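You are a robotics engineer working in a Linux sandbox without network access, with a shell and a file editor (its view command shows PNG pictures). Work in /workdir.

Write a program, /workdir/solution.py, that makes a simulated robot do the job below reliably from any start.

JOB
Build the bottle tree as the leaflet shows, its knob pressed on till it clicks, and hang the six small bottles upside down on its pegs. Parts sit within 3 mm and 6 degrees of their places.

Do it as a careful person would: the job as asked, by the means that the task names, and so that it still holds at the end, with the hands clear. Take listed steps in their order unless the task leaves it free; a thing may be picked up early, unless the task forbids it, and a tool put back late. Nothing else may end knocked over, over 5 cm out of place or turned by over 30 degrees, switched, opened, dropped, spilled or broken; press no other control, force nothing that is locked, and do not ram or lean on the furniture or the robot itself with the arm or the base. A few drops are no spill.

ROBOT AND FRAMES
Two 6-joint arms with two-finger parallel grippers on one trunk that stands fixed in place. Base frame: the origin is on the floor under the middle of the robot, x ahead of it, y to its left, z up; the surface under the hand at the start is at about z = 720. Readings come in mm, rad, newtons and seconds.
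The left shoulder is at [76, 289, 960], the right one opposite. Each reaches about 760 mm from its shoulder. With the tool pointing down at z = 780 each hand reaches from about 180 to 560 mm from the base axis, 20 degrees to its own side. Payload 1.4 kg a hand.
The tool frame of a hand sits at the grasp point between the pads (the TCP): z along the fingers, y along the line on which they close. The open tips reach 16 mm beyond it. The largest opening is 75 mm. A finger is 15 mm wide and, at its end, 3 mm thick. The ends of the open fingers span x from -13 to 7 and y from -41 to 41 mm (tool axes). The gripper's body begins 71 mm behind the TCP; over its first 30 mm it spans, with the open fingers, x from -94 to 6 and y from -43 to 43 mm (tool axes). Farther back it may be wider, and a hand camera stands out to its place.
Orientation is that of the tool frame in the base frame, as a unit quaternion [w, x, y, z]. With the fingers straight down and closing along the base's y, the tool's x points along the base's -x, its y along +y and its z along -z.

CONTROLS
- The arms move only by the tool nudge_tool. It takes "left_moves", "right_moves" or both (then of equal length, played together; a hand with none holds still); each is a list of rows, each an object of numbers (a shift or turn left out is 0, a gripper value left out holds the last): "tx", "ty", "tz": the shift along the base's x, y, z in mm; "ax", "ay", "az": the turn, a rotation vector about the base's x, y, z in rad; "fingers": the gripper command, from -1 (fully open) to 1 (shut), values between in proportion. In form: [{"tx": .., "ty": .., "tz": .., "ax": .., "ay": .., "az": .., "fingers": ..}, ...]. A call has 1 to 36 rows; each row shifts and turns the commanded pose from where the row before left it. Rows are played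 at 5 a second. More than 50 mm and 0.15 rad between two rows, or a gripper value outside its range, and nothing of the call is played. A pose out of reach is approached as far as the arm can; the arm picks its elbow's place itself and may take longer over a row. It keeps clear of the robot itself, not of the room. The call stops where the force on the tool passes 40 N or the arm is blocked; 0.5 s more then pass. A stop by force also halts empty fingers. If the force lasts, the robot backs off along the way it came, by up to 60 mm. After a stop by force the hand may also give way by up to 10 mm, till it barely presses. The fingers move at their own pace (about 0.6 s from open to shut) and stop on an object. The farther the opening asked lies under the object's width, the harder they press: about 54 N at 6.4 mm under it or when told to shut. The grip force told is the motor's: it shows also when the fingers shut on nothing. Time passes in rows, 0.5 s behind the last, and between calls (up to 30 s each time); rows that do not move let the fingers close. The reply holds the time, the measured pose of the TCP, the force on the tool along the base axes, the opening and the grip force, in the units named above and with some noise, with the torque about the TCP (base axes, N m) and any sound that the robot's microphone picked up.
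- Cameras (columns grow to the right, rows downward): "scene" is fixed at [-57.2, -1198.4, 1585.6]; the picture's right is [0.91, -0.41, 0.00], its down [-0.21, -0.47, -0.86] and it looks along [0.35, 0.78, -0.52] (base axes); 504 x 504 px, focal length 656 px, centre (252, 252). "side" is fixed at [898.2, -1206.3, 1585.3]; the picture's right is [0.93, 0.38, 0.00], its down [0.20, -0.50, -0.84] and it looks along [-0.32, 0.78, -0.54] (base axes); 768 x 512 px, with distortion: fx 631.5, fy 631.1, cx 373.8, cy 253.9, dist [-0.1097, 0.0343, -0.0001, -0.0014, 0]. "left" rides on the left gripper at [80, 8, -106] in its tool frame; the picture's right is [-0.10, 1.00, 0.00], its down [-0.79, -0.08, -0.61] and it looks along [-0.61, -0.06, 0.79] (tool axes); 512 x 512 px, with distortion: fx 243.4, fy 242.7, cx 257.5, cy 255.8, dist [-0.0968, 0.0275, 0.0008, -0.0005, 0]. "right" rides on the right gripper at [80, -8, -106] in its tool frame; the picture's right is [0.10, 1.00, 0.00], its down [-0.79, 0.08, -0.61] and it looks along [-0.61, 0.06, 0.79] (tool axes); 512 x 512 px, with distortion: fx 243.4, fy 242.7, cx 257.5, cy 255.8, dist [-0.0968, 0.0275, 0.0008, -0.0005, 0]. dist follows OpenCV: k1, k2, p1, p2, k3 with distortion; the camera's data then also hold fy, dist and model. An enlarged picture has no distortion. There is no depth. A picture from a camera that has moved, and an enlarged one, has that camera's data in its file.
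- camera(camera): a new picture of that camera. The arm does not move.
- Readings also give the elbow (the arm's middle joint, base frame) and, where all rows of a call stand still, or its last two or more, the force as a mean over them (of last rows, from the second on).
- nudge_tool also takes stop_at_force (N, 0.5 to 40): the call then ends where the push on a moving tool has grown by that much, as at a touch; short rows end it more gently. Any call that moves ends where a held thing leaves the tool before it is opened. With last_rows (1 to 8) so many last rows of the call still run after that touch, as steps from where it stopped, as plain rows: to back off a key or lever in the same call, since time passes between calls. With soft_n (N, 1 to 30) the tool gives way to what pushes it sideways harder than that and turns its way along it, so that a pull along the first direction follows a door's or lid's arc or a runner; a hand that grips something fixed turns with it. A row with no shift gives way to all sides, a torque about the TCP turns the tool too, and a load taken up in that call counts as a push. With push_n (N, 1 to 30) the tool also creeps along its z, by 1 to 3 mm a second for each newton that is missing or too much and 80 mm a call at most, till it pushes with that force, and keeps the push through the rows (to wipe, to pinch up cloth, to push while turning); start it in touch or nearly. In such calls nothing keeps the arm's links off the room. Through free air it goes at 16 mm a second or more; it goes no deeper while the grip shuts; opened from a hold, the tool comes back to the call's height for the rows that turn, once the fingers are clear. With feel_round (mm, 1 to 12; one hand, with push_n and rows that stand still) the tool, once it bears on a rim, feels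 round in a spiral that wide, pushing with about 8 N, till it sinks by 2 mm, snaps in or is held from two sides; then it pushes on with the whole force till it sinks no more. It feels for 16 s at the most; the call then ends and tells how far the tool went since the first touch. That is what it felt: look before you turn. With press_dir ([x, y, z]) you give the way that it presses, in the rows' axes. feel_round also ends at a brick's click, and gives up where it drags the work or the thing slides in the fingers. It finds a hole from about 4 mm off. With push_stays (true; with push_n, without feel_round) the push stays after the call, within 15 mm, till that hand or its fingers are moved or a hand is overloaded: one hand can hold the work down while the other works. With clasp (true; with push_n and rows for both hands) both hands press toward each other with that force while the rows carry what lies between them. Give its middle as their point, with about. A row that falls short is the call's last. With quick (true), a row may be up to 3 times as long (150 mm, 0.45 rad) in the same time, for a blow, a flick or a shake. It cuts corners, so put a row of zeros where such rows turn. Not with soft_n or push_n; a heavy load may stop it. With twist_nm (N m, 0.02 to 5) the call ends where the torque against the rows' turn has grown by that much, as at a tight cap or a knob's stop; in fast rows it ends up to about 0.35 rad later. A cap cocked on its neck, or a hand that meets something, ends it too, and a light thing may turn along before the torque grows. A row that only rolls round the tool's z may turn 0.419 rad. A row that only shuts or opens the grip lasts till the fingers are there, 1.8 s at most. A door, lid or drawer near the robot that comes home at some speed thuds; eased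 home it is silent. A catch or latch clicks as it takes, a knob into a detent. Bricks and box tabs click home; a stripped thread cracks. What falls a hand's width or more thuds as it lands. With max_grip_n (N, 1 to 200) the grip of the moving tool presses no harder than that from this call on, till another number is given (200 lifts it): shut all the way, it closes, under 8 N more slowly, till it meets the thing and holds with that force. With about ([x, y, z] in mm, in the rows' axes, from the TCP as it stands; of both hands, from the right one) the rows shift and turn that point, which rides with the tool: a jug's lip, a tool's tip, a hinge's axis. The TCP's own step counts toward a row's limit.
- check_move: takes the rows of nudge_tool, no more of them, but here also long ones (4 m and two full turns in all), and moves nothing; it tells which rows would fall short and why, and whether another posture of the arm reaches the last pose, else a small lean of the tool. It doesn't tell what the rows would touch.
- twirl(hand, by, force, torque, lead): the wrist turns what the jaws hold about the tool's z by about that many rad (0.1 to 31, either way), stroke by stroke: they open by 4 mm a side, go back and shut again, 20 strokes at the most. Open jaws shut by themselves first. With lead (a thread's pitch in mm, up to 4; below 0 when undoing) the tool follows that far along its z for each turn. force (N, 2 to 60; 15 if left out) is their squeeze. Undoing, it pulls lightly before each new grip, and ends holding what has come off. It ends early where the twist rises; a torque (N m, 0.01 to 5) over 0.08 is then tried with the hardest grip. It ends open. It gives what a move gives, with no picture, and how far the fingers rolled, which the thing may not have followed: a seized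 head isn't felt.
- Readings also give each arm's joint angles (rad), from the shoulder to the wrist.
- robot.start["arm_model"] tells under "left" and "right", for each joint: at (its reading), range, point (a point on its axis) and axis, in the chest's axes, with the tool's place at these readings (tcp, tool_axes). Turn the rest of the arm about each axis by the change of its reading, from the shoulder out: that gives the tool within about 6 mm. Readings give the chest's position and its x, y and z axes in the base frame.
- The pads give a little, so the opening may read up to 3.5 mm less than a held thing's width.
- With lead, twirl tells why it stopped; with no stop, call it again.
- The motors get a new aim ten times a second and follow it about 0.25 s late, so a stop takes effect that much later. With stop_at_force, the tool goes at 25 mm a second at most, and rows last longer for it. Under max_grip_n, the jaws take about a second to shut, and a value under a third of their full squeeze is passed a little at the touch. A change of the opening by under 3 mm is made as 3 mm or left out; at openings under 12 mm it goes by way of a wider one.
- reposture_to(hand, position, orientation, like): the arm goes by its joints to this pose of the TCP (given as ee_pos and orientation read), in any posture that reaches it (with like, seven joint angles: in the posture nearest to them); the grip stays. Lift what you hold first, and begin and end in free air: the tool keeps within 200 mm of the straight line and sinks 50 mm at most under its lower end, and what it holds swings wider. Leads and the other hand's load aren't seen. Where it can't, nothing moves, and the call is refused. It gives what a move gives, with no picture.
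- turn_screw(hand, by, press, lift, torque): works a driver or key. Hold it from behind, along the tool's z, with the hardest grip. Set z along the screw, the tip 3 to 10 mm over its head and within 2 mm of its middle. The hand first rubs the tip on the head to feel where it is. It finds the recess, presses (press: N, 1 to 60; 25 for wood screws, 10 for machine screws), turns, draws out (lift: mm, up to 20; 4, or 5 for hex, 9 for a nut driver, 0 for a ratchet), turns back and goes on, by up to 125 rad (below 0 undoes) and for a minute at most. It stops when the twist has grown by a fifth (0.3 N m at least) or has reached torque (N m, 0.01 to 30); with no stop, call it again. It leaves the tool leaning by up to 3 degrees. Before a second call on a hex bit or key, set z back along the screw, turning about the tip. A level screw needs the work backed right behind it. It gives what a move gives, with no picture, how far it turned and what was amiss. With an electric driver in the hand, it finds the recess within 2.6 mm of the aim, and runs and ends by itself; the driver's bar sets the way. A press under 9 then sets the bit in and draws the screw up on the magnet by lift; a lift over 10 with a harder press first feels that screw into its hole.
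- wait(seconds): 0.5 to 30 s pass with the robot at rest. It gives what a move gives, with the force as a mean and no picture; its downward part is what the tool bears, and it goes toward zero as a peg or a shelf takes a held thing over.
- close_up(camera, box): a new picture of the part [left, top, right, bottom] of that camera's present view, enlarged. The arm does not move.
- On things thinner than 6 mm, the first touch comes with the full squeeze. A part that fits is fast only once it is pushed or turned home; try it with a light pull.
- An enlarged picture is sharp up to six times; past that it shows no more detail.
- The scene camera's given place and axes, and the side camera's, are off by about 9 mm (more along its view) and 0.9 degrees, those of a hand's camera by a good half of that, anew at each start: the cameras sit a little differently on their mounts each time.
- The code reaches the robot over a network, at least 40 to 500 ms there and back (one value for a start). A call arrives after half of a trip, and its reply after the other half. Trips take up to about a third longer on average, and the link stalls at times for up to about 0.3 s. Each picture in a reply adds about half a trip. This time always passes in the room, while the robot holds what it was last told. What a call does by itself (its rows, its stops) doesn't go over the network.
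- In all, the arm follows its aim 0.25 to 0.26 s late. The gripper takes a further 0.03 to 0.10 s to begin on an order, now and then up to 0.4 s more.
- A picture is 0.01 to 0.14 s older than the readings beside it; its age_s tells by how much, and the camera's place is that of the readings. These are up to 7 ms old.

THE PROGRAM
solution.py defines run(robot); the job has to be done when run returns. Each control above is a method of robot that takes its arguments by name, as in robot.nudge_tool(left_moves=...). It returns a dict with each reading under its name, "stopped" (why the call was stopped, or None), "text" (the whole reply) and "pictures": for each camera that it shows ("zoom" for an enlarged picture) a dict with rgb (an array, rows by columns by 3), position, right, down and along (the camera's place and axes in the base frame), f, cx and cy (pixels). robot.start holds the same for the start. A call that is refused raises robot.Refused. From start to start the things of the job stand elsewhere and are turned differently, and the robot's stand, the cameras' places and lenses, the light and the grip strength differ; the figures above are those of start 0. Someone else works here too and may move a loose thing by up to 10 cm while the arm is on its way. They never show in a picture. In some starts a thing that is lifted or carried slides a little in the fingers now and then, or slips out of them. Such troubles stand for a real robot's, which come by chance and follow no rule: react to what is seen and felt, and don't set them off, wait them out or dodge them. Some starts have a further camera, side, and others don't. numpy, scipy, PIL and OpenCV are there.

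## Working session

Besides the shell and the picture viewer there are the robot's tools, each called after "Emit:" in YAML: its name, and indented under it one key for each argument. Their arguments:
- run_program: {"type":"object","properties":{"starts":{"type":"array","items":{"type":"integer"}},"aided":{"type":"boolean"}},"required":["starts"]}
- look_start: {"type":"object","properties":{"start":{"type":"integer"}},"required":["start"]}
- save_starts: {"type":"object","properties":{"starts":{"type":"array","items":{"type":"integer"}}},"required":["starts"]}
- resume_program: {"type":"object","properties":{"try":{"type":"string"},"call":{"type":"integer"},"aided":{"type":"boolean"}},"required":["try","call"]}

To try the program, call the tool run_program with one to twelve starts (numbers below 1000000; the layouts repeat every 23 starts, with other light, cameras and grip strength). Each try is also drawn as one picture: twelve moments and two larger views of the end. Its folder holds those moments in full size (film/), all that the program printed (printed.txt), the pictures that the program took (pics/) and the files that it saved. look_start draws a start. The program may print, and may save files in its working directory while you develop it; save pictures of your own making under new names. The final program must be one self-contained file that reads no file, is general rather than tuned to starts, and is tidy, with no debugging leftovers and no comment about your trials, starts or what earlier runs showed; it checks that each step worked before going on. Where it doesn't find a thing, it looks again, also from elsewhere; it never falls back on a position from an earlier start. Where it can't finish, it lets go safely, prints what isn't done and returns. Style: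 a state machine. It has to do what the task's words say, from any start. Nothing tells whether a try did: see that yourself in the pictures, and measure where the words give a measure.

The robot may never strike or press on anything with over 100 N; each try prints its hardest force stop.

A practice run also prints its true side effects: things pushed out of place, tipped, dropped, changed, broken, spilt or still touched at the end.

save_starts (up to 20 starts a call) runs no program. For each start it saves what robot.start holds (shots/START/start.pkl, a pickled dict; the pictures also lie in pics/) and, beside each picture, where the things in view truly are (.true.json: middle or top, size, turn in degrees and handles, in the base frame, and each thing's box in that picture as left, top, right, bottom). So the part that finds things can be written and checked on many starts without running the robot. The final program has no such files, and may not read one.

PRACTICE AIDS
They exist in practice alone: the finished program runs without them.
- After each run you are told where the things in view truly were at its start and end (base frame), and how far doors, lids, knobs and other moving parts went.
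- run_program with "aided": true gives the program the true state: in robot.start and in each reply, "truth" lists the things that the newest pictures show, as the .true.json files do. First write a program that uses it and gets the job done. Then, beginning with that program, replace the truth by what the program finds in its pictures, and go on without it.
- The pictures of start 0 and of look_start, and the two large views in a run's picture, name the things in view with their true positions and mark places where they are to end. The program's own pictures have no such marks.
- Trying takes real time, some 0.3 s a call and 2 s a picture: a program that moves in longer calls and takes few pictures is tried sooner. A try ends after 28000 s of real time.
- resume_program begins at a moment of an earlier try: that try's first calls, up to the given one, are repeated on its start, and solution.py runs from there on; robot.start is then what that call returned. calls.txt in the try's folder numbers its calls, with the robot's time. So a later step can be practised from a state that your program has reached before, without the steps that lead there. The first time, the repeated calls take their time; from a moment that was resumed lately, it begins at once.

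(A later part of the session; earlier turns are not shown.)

Emit:
run_program:
  starts: [16]
  aided: true

```text
start 16: the program ran to its end; ended at 141 s after 87 calls; force stops 0; side effects: none; picture: runs/008_start16/film.png
truly, at the start (base frame, mm): bottle tree foot middle [477.0, -14.0, 785.0], turned -93.0 degrees; upper tier middle [650.0, 220.0, 768.0], turned 37.0 degrees; draining peg middle [445.0, 296.0, 785.0], turned -74.0 degrees; small sauce bottle middle [445.0, -236.0, 800.0], turned -86.0 degrees; draining peg middle [493.0, 310.0, 785.0], turned -74.0 degrees; small sauce bottle middle [659.0, -174.0, 800.0], turned 79.0 degrees; draining peg middle [459.0, 248.0, 785.0], turned -74.0 degrees; small sauce bottle middle [592.0, -254.0, 800.0], turned 15.0 degrees; draining peg middle [507.0, 262.0, 785.0], turned -74.0 degrees; small sauce bottle middle [733.0, -288.0, 800.0], turned -48.0 degrees; draining peg middle [472.0, 200.0, 785.0], turned -74.0 degrees; small sauce bottle middle [474.0, -338.0, 800.0], turned -147.0 degrees; draining peg middle [520.0, 214.0, 785.0], turned -74.0 degrees; small sauce bottle middle [654.0, -389.0, 800.0], turned -67.0 degrees; top knob middle [562.0, 414.0, 738.0], turned 178.0 degrees; peg holder middle [483.0, 255.0, 740.0], turned -74.0 degrees
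truly, at the end (base frame, mm): bottle tree foot middle [469.0, -25.0, 785.0], turned -88.0 degrees; upper tier middle [650.0, 220.0, 768.0], turned 37.0 degrees; draining peg middle [445.0, 296.0, 785.0], turned -74.0 degrees; small sauce bottle middle [445.0, -236.0, 800.0], turned -86.0 degrees; draining peg middle [493.0, 310.0, 785.0], turned -74.0 degrees; small sauce bottle middle [659.0, -174.0, 800.0], turned 79.0 degrees; draining peg middle [459.0, 248.0, 785.0], turned -74.0 degrees; small sauce bottle middle [592.0, -254.0, 800.0], turned 15.0 degrees; draining peg middle [507.0, 262.0, 785.0], turned -74.0 degrees; small sauce bottle middle [733.0, -288.0, 800.0], turned -48.0 degrees; draining peg middle [472.0, 200.0, 785.0], turned -74.0 degrees; small sauce bottle middle [474.0, -338.0, 800.0], turned -147.0 degrees; draining peg middle [520.0, 214.0, 785.0], turned -74.0 degrees; small sauce bottle middle [654.0, -389.0, 800.0], turned -67.0 degrees; top knob middle [562.0, 414.0, 738.0], turned 178.0 degrees; peg holder middle [483.0, 255.0, 740.0], turned -74.0 degrees
14
14
right t 109.7 None err [0.258 2.796 1.056] dq [ -9.    -21.     25.204 -32.     29.796  12.   ] F [-4.2, -2.4, -5.4] []
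[(np.float64(0.2578746958008957), 1, np.float64(-0.7853981633974483)), (np.float64(0.3625869610427286), 1, np.float64(0.0)), (np.float64(0.4654767102274113), 1, np.float64(-0.5235987755982988)), (np.float64(0.5992321263106444), 1, np.float64(-0.2617993877991494))]
right t 114.2 None err [-1.606 -2.888  8.32 ] dq [ -7.053 -31.261  12.376  15.117  17.531  14.171] F [-1.7, -4.0, 0.7] []
right t 118.1 None err [ 0.735  5.846 16.262] dq [  6.226 -34.943  -5.924  18.348  -3.423  11.041] F [-1.2, 0.7, 3.5] []
0.0 40.8 [365.1, 58.2, 767.3] [-0.9, 1.1, 2.9]
[([477.0, -14.0, 785.0], -94.0, 0)]
right t 121.0 None err [ 2.808  2.    -2.638] dq [  6.59   21.307 -17.296  -6.368 -29.111  30.528] F [1.0, 4.3, -1.5] []
[([476.0, -16.0, 785.0], -92.0, 0)]
right t 122.9 None err [8.535 5.554 0.162] dq [  7.855  21.987 -17.605 -41.445 -23.587  42.046] F [4.2, 3.5, -3.1] []
[([475.0, -18.0, 785.0], -90.0, 0)]
right t 125.4 None err [13.594  6.988  4.02 ] dq [ -1.649  20.103 -18.564 -46.951 -12.033 -15.162] F [3.9, 2.6, -1.9] []
[([470.0, -21.0, 785.0], -91.0, 0)]
right t 129.4 None err [ 2.894 -0.688  6.52 ] dq [-11.053 -29.261  23.376 -19.883  21.531 -18.829] F [-2.3, -7.8, 0.3] []
right t 133.3 None err [ 0.835  6.846 16.362] dq [  6.226 -29.943 -19.924  32.348   0.577  11.041] F [-1.5, 0.9, 4.6] []
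0.0 41.0 [363.4, 59.7, 765.0] [-1.4, 0.8, 2.0]
[([470.0, -21.0, 785.0], -91.0, 0)]
right t 136.3 None err [-0.992  1.4   -3.738] dq [  9.59   21.307 -26.296  21.632 -20.111  33.528] F [0.8, 4.2, -0.6] []
[([471.0, -23.0, 785.0], -89.0, 0)]
right t 138.2 None err [ 5.435  2.654 -0.338] dq [  5.855  14.987 -15.605 -15.445 -22.587  38.046] F [1.1, 2.1, -0.7] []
[([472.0, -24.0, 785.0], -88.0, 0)]
right t 140.5 None err [15.294  8.288  7.22 ] dq [ -1.649  15.103 -25.564 -42.951 -14.033 -11.162] F [4.6, 1.8, -1.5] []
[([469.0, -25.0, 785.0], -88.0, 0)]
```

```bash
cd /workdir && ls -la . dev tools runs && cat dev/kin.py
```

```text
.:
total 52
drwxr-xr-x  9 agent agent 4096 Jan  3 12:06 .
drwxr-xr-x 22 root  root  4096 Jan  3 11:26 ..
drwxr-xr-x  2 agent agent 4096 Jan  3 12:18 dev
drwxr-xr-x  2 agent agent 4096 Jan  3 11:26 pics
drwxr-xr-x  8 agent agent 4096 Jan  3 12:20 runs
drwxr-xr-x 42 agent agent 4096 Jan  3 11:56 shots
-rw-r--r--  1 agent agent 8487 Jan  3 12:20 solution.py
drwxr-xr-x  3 agent agent 4096 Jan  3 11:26 start0
drwxr-xr-x  2 agent agent 4096 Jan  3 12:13 tmp
drwxr-xr-x  2 agent agent 4096 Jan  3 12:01 tools

dev:
total 56
drwxr-xr-x 2 agent agent 4096 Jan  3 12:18 .
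drwxr-xr-x 9 agent agent 4096 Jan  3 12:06 ..
-rw-r--r-- 1 agent agent 1491 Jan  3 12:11 cal1.py
-rw-r--r-- 1 agent agent 2983 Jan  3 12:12 cal2.py
-rw-r--r-- 1 agent agent 2036 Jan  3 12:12 cal3.py
-rw-r--r-- 1 agent agent 2286 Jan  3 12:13 cal4.py
-rw-r--r-- 1 agent agent 2712 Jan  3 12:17 col.py
-rw-r--r-- 1 agent agent 3905 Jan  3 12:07 exp1.py
-rw-r--r-- 1 agent agent  832 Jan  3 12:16 grip.py
-rw-r--r-- 1 agent agent 3428 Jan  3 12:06 kin.py
-rw-r--r-- 1 agent agent 1411 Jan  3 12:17 reach1.py
-rw-r--r-- 1 agent agent  915 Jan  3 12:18 reach2.py
-rw-r--r-- 1 agent agent 5074 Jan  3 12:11 vis0.py

runs:
total 32
drwxr-xr-x 8 agent agent 4096 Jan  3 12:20 .
drwxr-xr-x 9 agent agent 4096 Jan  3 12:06 ..
drwxr-xr-x 4 agent agent 4096 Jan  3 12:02 003_start0
drwxr-xr-x 4 agent agent 4096 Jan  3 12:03 004_start11
drwxr-xr-x 4 agent agent 4096 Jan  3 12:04 005_start11
drwxr-xr-x 4 agent agent 4096 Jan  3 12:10 006_start4
drwxr-xr-x 4 agent agent 4096 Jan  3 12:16 007_start0
drwxr-xr-x 4 agent agent 4096 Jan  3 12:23 008_start16

tools:
total 16
drwxr-xr-x 2 agent agent 4096 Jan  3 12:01 .
drwxr-xr-x 9 agent agent 4096 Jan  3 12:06 ..
-rw-r--r-- 1 agent agent  661 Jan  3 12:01 mont.py
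-rw-r--r-- 1 agent agent  870 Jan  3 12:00 summ.py
import numpy as np
from scipy.spatial.transform import Rotation

SIDE = {'left': 1.0, 'right': -1.0}
HOME_AXES = np.array([[0., 0, 1], [0, 1, 0], [-1, 0, 0]])
UPPER, FORE, FORE_BEND, WRIST_LINK = 264.0, np.hypot(245, 60), np.arctan2(60, 245), 74.0
WRIST_TO_TCP = np.array([44.0, 0, 166.3])
LOW = np.array([-2.58, -1.535, -1.535, -1.535, -1.535, -2.059])
HIGH = np.array([2.58, 2.059, 1.483, 1.535, 1.535, 2.059])
UP = np.array([0., 0, 1])

def unit(v):
    v = np.asarray(v, float)
    return v / np.maximum(np.linalg.norm(v, axis=-1, keepdims=True), 1e-12)

def turn(v):
    return Rotation.from_rotvec(v).as_matrix()

def turn_of(R):
    return Rotation.from_matrix(R).as_rotvec()

def about(k, a):
    a = np.asarray(a, float)
    R = np.zeros(a.shape + (3, 3))
    i, j = (k + 1) % 3, (k + 2) % 3
    R[..., k, k] = 1
    R[..., i, i] = R[..., j, j] = np.cos(a)
    R[..., j, i] = np.sin(a)
    R[..., i, j] = -np.sin(a)
    return R

def pose(R=None, p=(0, 0, 0)):
    p = np.asarray(p, float)
    R = np.eye(3) if R is None else np.asarray(R)
    T = np.zeros(np.broadcast_shapes(R.shape[:-2], p.shape[:-1]) + (4, 4))
    T[..., :3, :3], T[..., :3, 3], T[..., 3, 3] = R, p, 1
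    return T

def inv(T):
    R = np.swapaxes(T[..., :3, :3], -1, -2)
    return pose(R, -(R @ T[..., :3, 3:])[..., 0])

def carry(T, X):
    return np.asarray(X) @ np.swapaxes(T[..., :3, :3], -1, -2) + (T[..., None, :3, 3] if T.ndim > 2 else T[:3, 3])

def frames(hand, q):
    """Frames of upper arm, forearm, wrist link, yaw link and tool for joint angles q."""
    q = np.asarray(q, float)
    def step(T, p, k, a):
        return T @ pose(about(k, a), p)
    base = pose(about(2, q[..., 0]), [60, 300 * SIDE[hand], 960])
    upper = step(base, [20, 0, 0], 1, q[..., 1])
    fore = step(upper, [0, 0, UPPER], 1, q[..., 2])
    wrist = step(fore, [245, 0, 60], 1, q[..., 3])
    yaw = step(wrist, [WRIST_LINK, 0, 0], 2, q[..., 4])
    tool = step(yaw, [0, 0, 0], 0, q[..., 5]) @ pose(HOME_AXES, HOME_AXES @ WRIST_TO_TCP)
    return upper, fore, wrist, yaw, tool

def forward(hand, q):
    return frames(hand, q)[-1]

def inverse(hand, T):
    """Joint angles for tool poses T, and how far (rad) each is inside the limits."""
    R = T[..., :3, :3]
    w = T[..., :3, 3] - R @ WRIST_TO_TCP - [60, 300 * SIDE[hand], 960]
    q0 = np.arctan2(w[..., 1], w[..., 0])
    M = about(2, -q0) @ R @ HOME_AXES.T
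    q4 = np.arcsin(np.clip(M[..., 1, 0], -1, 1))
    pitch = np.arctan2(-M[..., 2, 0], M[..., 0, 0])
    q5 = np.arctan2(-M[..., 1, 2], M[..., 1, 1])
    r = np.hypot(w[..., 0], w[..., 1]) - 20 - WRIST_LINK * np.cos(pitch)
    z = w[..., 2] + WRIST_LINK * np.sin(pitch)
    c = (r * r + z * z - UPPER ** 2 - FORE ** 2) / (2 * UPPER * FORE)
    bend = np.arccos(np.clip(c, -1, 1))
    q1 = np.arctan2(r, z) - np.arctan2(FORE * np.sin(bend), UPPER + FORE * np.cos(bend))
    q2 = bend - np.pi / 2 + FORE_BEND
    q = np.stack([q0, q1, q2, pitch - q1 - q2, q4, q5], -1)
    room = np.minimum(np.minimum(q - LOW, HIGH - q).min(-1), np.where(c < 1, bend - 0.25, -0.25 - c + 1))
    return q, room

def joints_of(hand, reading):
    a, s = reading[hand + '_joint angles'], SIDE[hand]
    return np.array([-s * a[0], a[1], a[3] - np.pi / 2, a[4], s * (a[5] - np.pi / 2), -s * a[6]])

def pose_of(hand, reading):
    w, x, y, z = reading[hand + '_orientation']
    return pose(Rotation.from_quat([x, y, z, w]).as_matrix(), reading[hand + '_ee_pos'])
```

```bash
cd /workdir && cat dev/exp1.py && cat dev/col.py && cat tools/summ.py tools/mont.py
```

```text
import pickle
np.set_printoptions(precision=3,suppress=True,linewidth=170)
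LOG=[]
class Arm:
    def __init__(s,robot,hand):
        s.robot,s.hand=robot,hand; s.r=robot.start; s.cmd=pose_of(hand,s.r)
        p=s.r['pictures'][hand]
        s.mount=inv(s.cmd)@pose(np.stack([p['right'],p['down'],p['along']],1),p['position'])
    def play(s,Ts,**kw):
        rows=[];c=s.cmd
        for T in Ts:
            d=T[:3,3]-c[:3,3];w=turn_of(T[:3,:3]@c[:3,:3].T);c=T
            rows.append(dict(zip(['tx','ty','tz','ax','ay','az'],map(float,[*d,*w]))))
        for i in range(0,len(rows),36):
            s.r=s.robot.nudge_tool(**{s.hand+'_moves':rows[i:i+36]},**kw)
        s.cmd=c
        q=joints_of(s.hand,s.r);qc=inverse(s.hand,c)[0];M=pose_of(s.hand,s.r)
        print(s.hand,'t',s.r['t'],s.r['stopped'],'err',M[:3,3]-c[:3,3],'dq',(q-qc)*1000,'F',s.r[s.hand+'_wrist_force'],[k for k in s.r if 'reach' in k])
        LOG.append((s.hand,c,{k:v for k,v in s.r.items() if k!='pictures'}))
    def go(s,T,hold=0):
        q0=inverse(s.hand,s.cmd)[0];q1=inverse(s.hand,T)[0]
        n=2
        while True:
            u=np.linspace(0,1,n+1);u=u*u*(3-2*u)
            Ts=forward(s.hand,q0+u[:,None]*(q1-q0))
            if np.linalg.norm(np.diff(Ts[:,:3,3],axis=0),axis=1).max()<45 and np.linalg.norm(turn_of(Ts[1:,:3,:3]@np.swapaxes(Ts[:-1,:3,:3],1,2)),axis=1).max()<.14: break
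            n+=1
        s.play(list(Ts[1:])+[T]*hold)
    def view(s,target,az,el,dist):
        az,el=np.radians([az,el]);a=-np.array([np.cos(az)*np.cos(el),np.sin(az)*np.cos(el),np.sin(el)])
        best=None
        for roll in np.radians(np.arange(0,360,10)):
          for up in np.radians([10,20,30]):
            x=unit(np.cross(a,UP));y=np.cross(a,x)
            C=pose(np.stack([x,y,a],1)@about(2,roll)@about(0,-up),np.array(target)-dist*a)
            T=C@inv(s.mount);q,room=inverse(s.hand,T)
            if T[2,3]<905 or T[2,2]>0.3: continue
            sc=min(room,.3)-.03*np.abs(q-inverse(s.hand,s.cmd)[0]).sum()
            if room>0.03 and(best is None or sc>best[0]): best=(sc,T)
        if best is None: print('no view',target,az,el);return False
        s.go(best[1]);s.r=s.robot.wait(seconds=.5);return True
    def shot(s,target,rad,full=True):
        C=inv(pose_of(s.hand,s.r)@s.mount);X=carry(C,target)
        u=X[:2]/X[2];u=u*(1-.0968*u@u+.0275*(u@u)**2)*243+256;r=max(43,243*rad/X[2])
        u=np.clip(u,r,512-r)
        if full:
            p=s.robot.camera(camera=s.hand)['pictures'][s.hand];LOG.append(('pic',s.hand,p,{k:v for k,v in s.r.items() if k!='pictures'}))
        p=s.robot.close_up(camera=s.hand,box=[float(v) for v in(u[0]-r,u[1]-r,u[0]+r,u[1]+r)])['pictures']['zoom'];LOG.append(('pic',s.hand,p,{k:v for k,v in s.r.items() if k!='pictures'}))
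def run(robot):
    L,R=Arm(robot,'left'),Arm(robot,'right')
    tree=[453,-14,790];tier=[487,266,770];knob=[532,381,740];pegs=[326,213,790]
    R.go(forward('right',[-.3,.2,-.1,1.2,0,0]))
    for az,el,d in[(180,50,280),(140,45,280),(110,50,280),(150,75,280),(200,35,330),(130,85,260)]:
        if L.view(tree,az,el,d): L.shot(tree,75)
    for az,el,d in[(180,45,260),(130,60,260),(220,55,260),(170,85,260)]:
        if L.view(tier,az,el,d): L.shot(tier,70)
    for az,el,d in[(180,45,280),(180,80,280)]:
        if L.view(knob,az,el,d): L.shot(knob,30)
    if L.view(pegs,150,70,280): L.shot(pegs,100)
    L.go(forward('left',[.3,.2,-.1,1.2,0,0]))
    for az,el,d in[(200,45,280),(240,50,280)]:
        if R.view(tree,az,el,d): R.shot(tree,75)
    b=[466,-332,820]
    for az,el,d in[(180,35,280),(150,60,260),(180,88,240)]:
        if R.view(b,az,el,d): R.shot(b,80 if el<80 else 30)
    T=forward('left',[-.5,.3,-.1,.7,0,0]);L.go(T,2)
    for ax in range(3):
        for d in(10,1,1,1,1,-1,-1,-1,-1,-1,-1,-1,-1,-1,-1,-4):
            T=pose(None,np.eye(3)[ax]*d)@T;print(ax,d,end=' ');L.play([T])
    pickle.dump(LOG,open('log.pkl','wb'))
from kin import *
TABLE=720.
TILT=np.radians(38)
def hand_balls(hand,width):
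    h=width/2;B=[]
    for s in(-1,1):
        for x,z,y,r in[(1,12,1.5,4.5),(3,3,2,4),(-5,3,2,4),(3,-7,3,4.5),(-5,-7,3,4.5),(-13,-7,3,4.5),(1,-18,5,6),(-11,-18,5,6),(-23,-18,5,6),
                       (0,-30,8,7),(-17,-30,8,7),(-34,-30,8,7),(-2,-43,12,9),(-20,-43,12,9),(-38,-43,12,9),(-54,-43,12,8),
                       (-4,-57,18,12),(-24,-57,18,12),(-44,-57,18,12),(-64,-57,18,12),(-84,-59,18,12)]:
            B.append((x,s*(h+y),z,r))
    for x in(-6,-31,-57,-82):
        for y in(-31,0,31): B.append((x,y,-78,15))
    for z in(-108,-135,-162,-182): B.append((-44,0,z,31))
    B.append((-80,0,-100,14))
    for x in(-5,15,35,55,70): B.append((x,x*.09*SIDE[hand],-120,7))
    B.append((88,8*SIDE[hand],-117,17))
    return np.array(B,float)
LINK_BALLS=[np.array(b,float) for b in(
    [(0,0,0,45),(0,0,65,38),(0,0,130,38),(0,0,200,38),(0,0,264,45)],
    [(0,0,50,45),(50,0,60,35),(100,0,60,33),(150,0,60,33),(195,0,60,35),(245,0,60,43)],
    [(35,0,55,28),(74,0,50,33),(74,0,72,33)])]
def arm_balls(hand,q,width,extra=None):
    F=frames(hand,q);H=hand_balls(hand,width)
    if extra is not None: H=np.r_[H,extra]
    P=[carry(T,b[:,:3]) for T,b in zip(F[:3]+F[4:],LINK_BALLS+[H])]
    return np.concatenate(P,-2),np.concatenate([b[:,3] for b in LINK_BALLS+[H]])
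def cyl(T,r,z0,z1): return np.r_[carry(T,[0,0,(z0+z1)/2]),T[:3,2],r,(z1-z0)/2]
def gap_cyl(P,C):
    C=np.asarray(C,np.float32);o=C[0,:3].copy();P=P.astype(np.float32)-o;c=C[:,:3]-o;a=C[:,3:6]
    h=P@a.T-(c*a).sum(1);d=(P*P).sum(-1)[...,None]-2*P@c.T+(c*c).sum(1)
    r=np.sqrt(np.maximum(d-h*h,0))-C[:,6];h=np.abs(h)-C[:,7]
    return (np.minimum(np.maximum(h,r),0)+np.hypot(np.maximum(h,0),np.maximum(r,0))).min(-1)
def gap_box(P,T,half):
    d=np.abs((P-T[:3,3])@T[:3,:3])-half
    return np.minimum(d.max(-1),0)+np.linalg.norm(np.maximum(d,0),axis=-1)
def clearance(P,r,C,boxes=()):
    d=np.minimum(P[...,2]-TABLE,gap_cyl(P,C))
    for b in boxes: d=np.minimum(d,gap_box(P,*b))
    return (d-r).min(-1)
def bottle_cyls(T): return [cyl(T,26.5,0,82),cyl(T,21,82,98),cyl(T,14,98,160)]
def socket(Tf,k):
    return Tf@pose(about(2,(k%3)*2*np.pi/3+(k//3)*np.pi/3))@pose(about(1,TILT),[48.5,0,73.3 if k<3 else 176])
def tree_cyls(Tf):
    return [cyl(Tf,130,0,22),cyl(Tf,24,0,195),cyl(Tf,20,195,231)]+[cyl(socket(Tf,k),13.5,-45,0) for k in range(6)]
FLIP=pose(about(0,np.pi))
def hung(Tf,k): return socket(Tf,k)@pose(None,[0,0,160])@FLIP
def grasp(angle,g,roll):
    """tool pose in part frame; angle: from tool z to part +z, towards tool +x"""
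    return pose(about(2,roll)@about(1,-np.asarray(angle)),UP*g)
STAND=(pose(None,[0,0,860]),np.array([135,420,35]))
import json,glob,pickle,sys
import numpy as np
def things(s):
    T={}
    for f in sorted(glob.glob(f'/workdir/shots/{s}/pics/*.true.json')):
        for t in json.load(open(f))['things']:
            T[(t['name'],tuple(t['centre']))]=t
    return list(T.values())
if __name__=='__main__':
  for s in range(0,40):
    d=pickle.load(open(f'shots/{s}/start.pkl','rb'))
    T=things(s)
    print('---',s,list(d['pictures']), d['left_ee_pos'],d['right_ee_pos'], d['chest position'], np.round(d['pictures']['scene']['position']))
    if s>=23 and s>26: continue
    for n in sorted(set(t['name'] for t in T)):
        L=[t for t in T if t['name']==n]
        print('  ',n,len(L),L[0]['size'],L[0]['foot_top_z'],[ (int(t['centre'][0]),int(t['centre'][1])) +((t['yaw'],) if n in('bottle tree foot','upper tier','peg holder') else ()) for t in L] if n!='draining peg' else '')
import sys, cv2, numpy as np
def mont(files, out, cols=3, size=None):
    ims=[cv2.imread(f) if isinstance(f,str) else f for f in files]
    if size: ims=[cv2.resize(i,(int(i.shape[1]*size/i.shape[0]),size),interpolation=cv2.INTER_AREA if i.shape[0]>size else cv2.INTER_CUBIC) for i in ims]
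    h=max(i.shape[0] for i in ims); w=max(i.shape[1] for i in ims)
    rows=(len(ims)+cols-1)//cols
    M=np.zeros((rows*h,cols*w,3),np.uint8)
    for k,i in enumerate(ims):
        r,c=divmod(k,cols); M[r*h:r*h+i.shape[0],c*w:c*w+i.shape[1]]=i
    cv2.imwrite(out,M)
if __name__=='__main__':
    mont(sys.argv[4:],sys.argv[1],int(sys.argv[2]),int(sys.argv[3]) or None)
```

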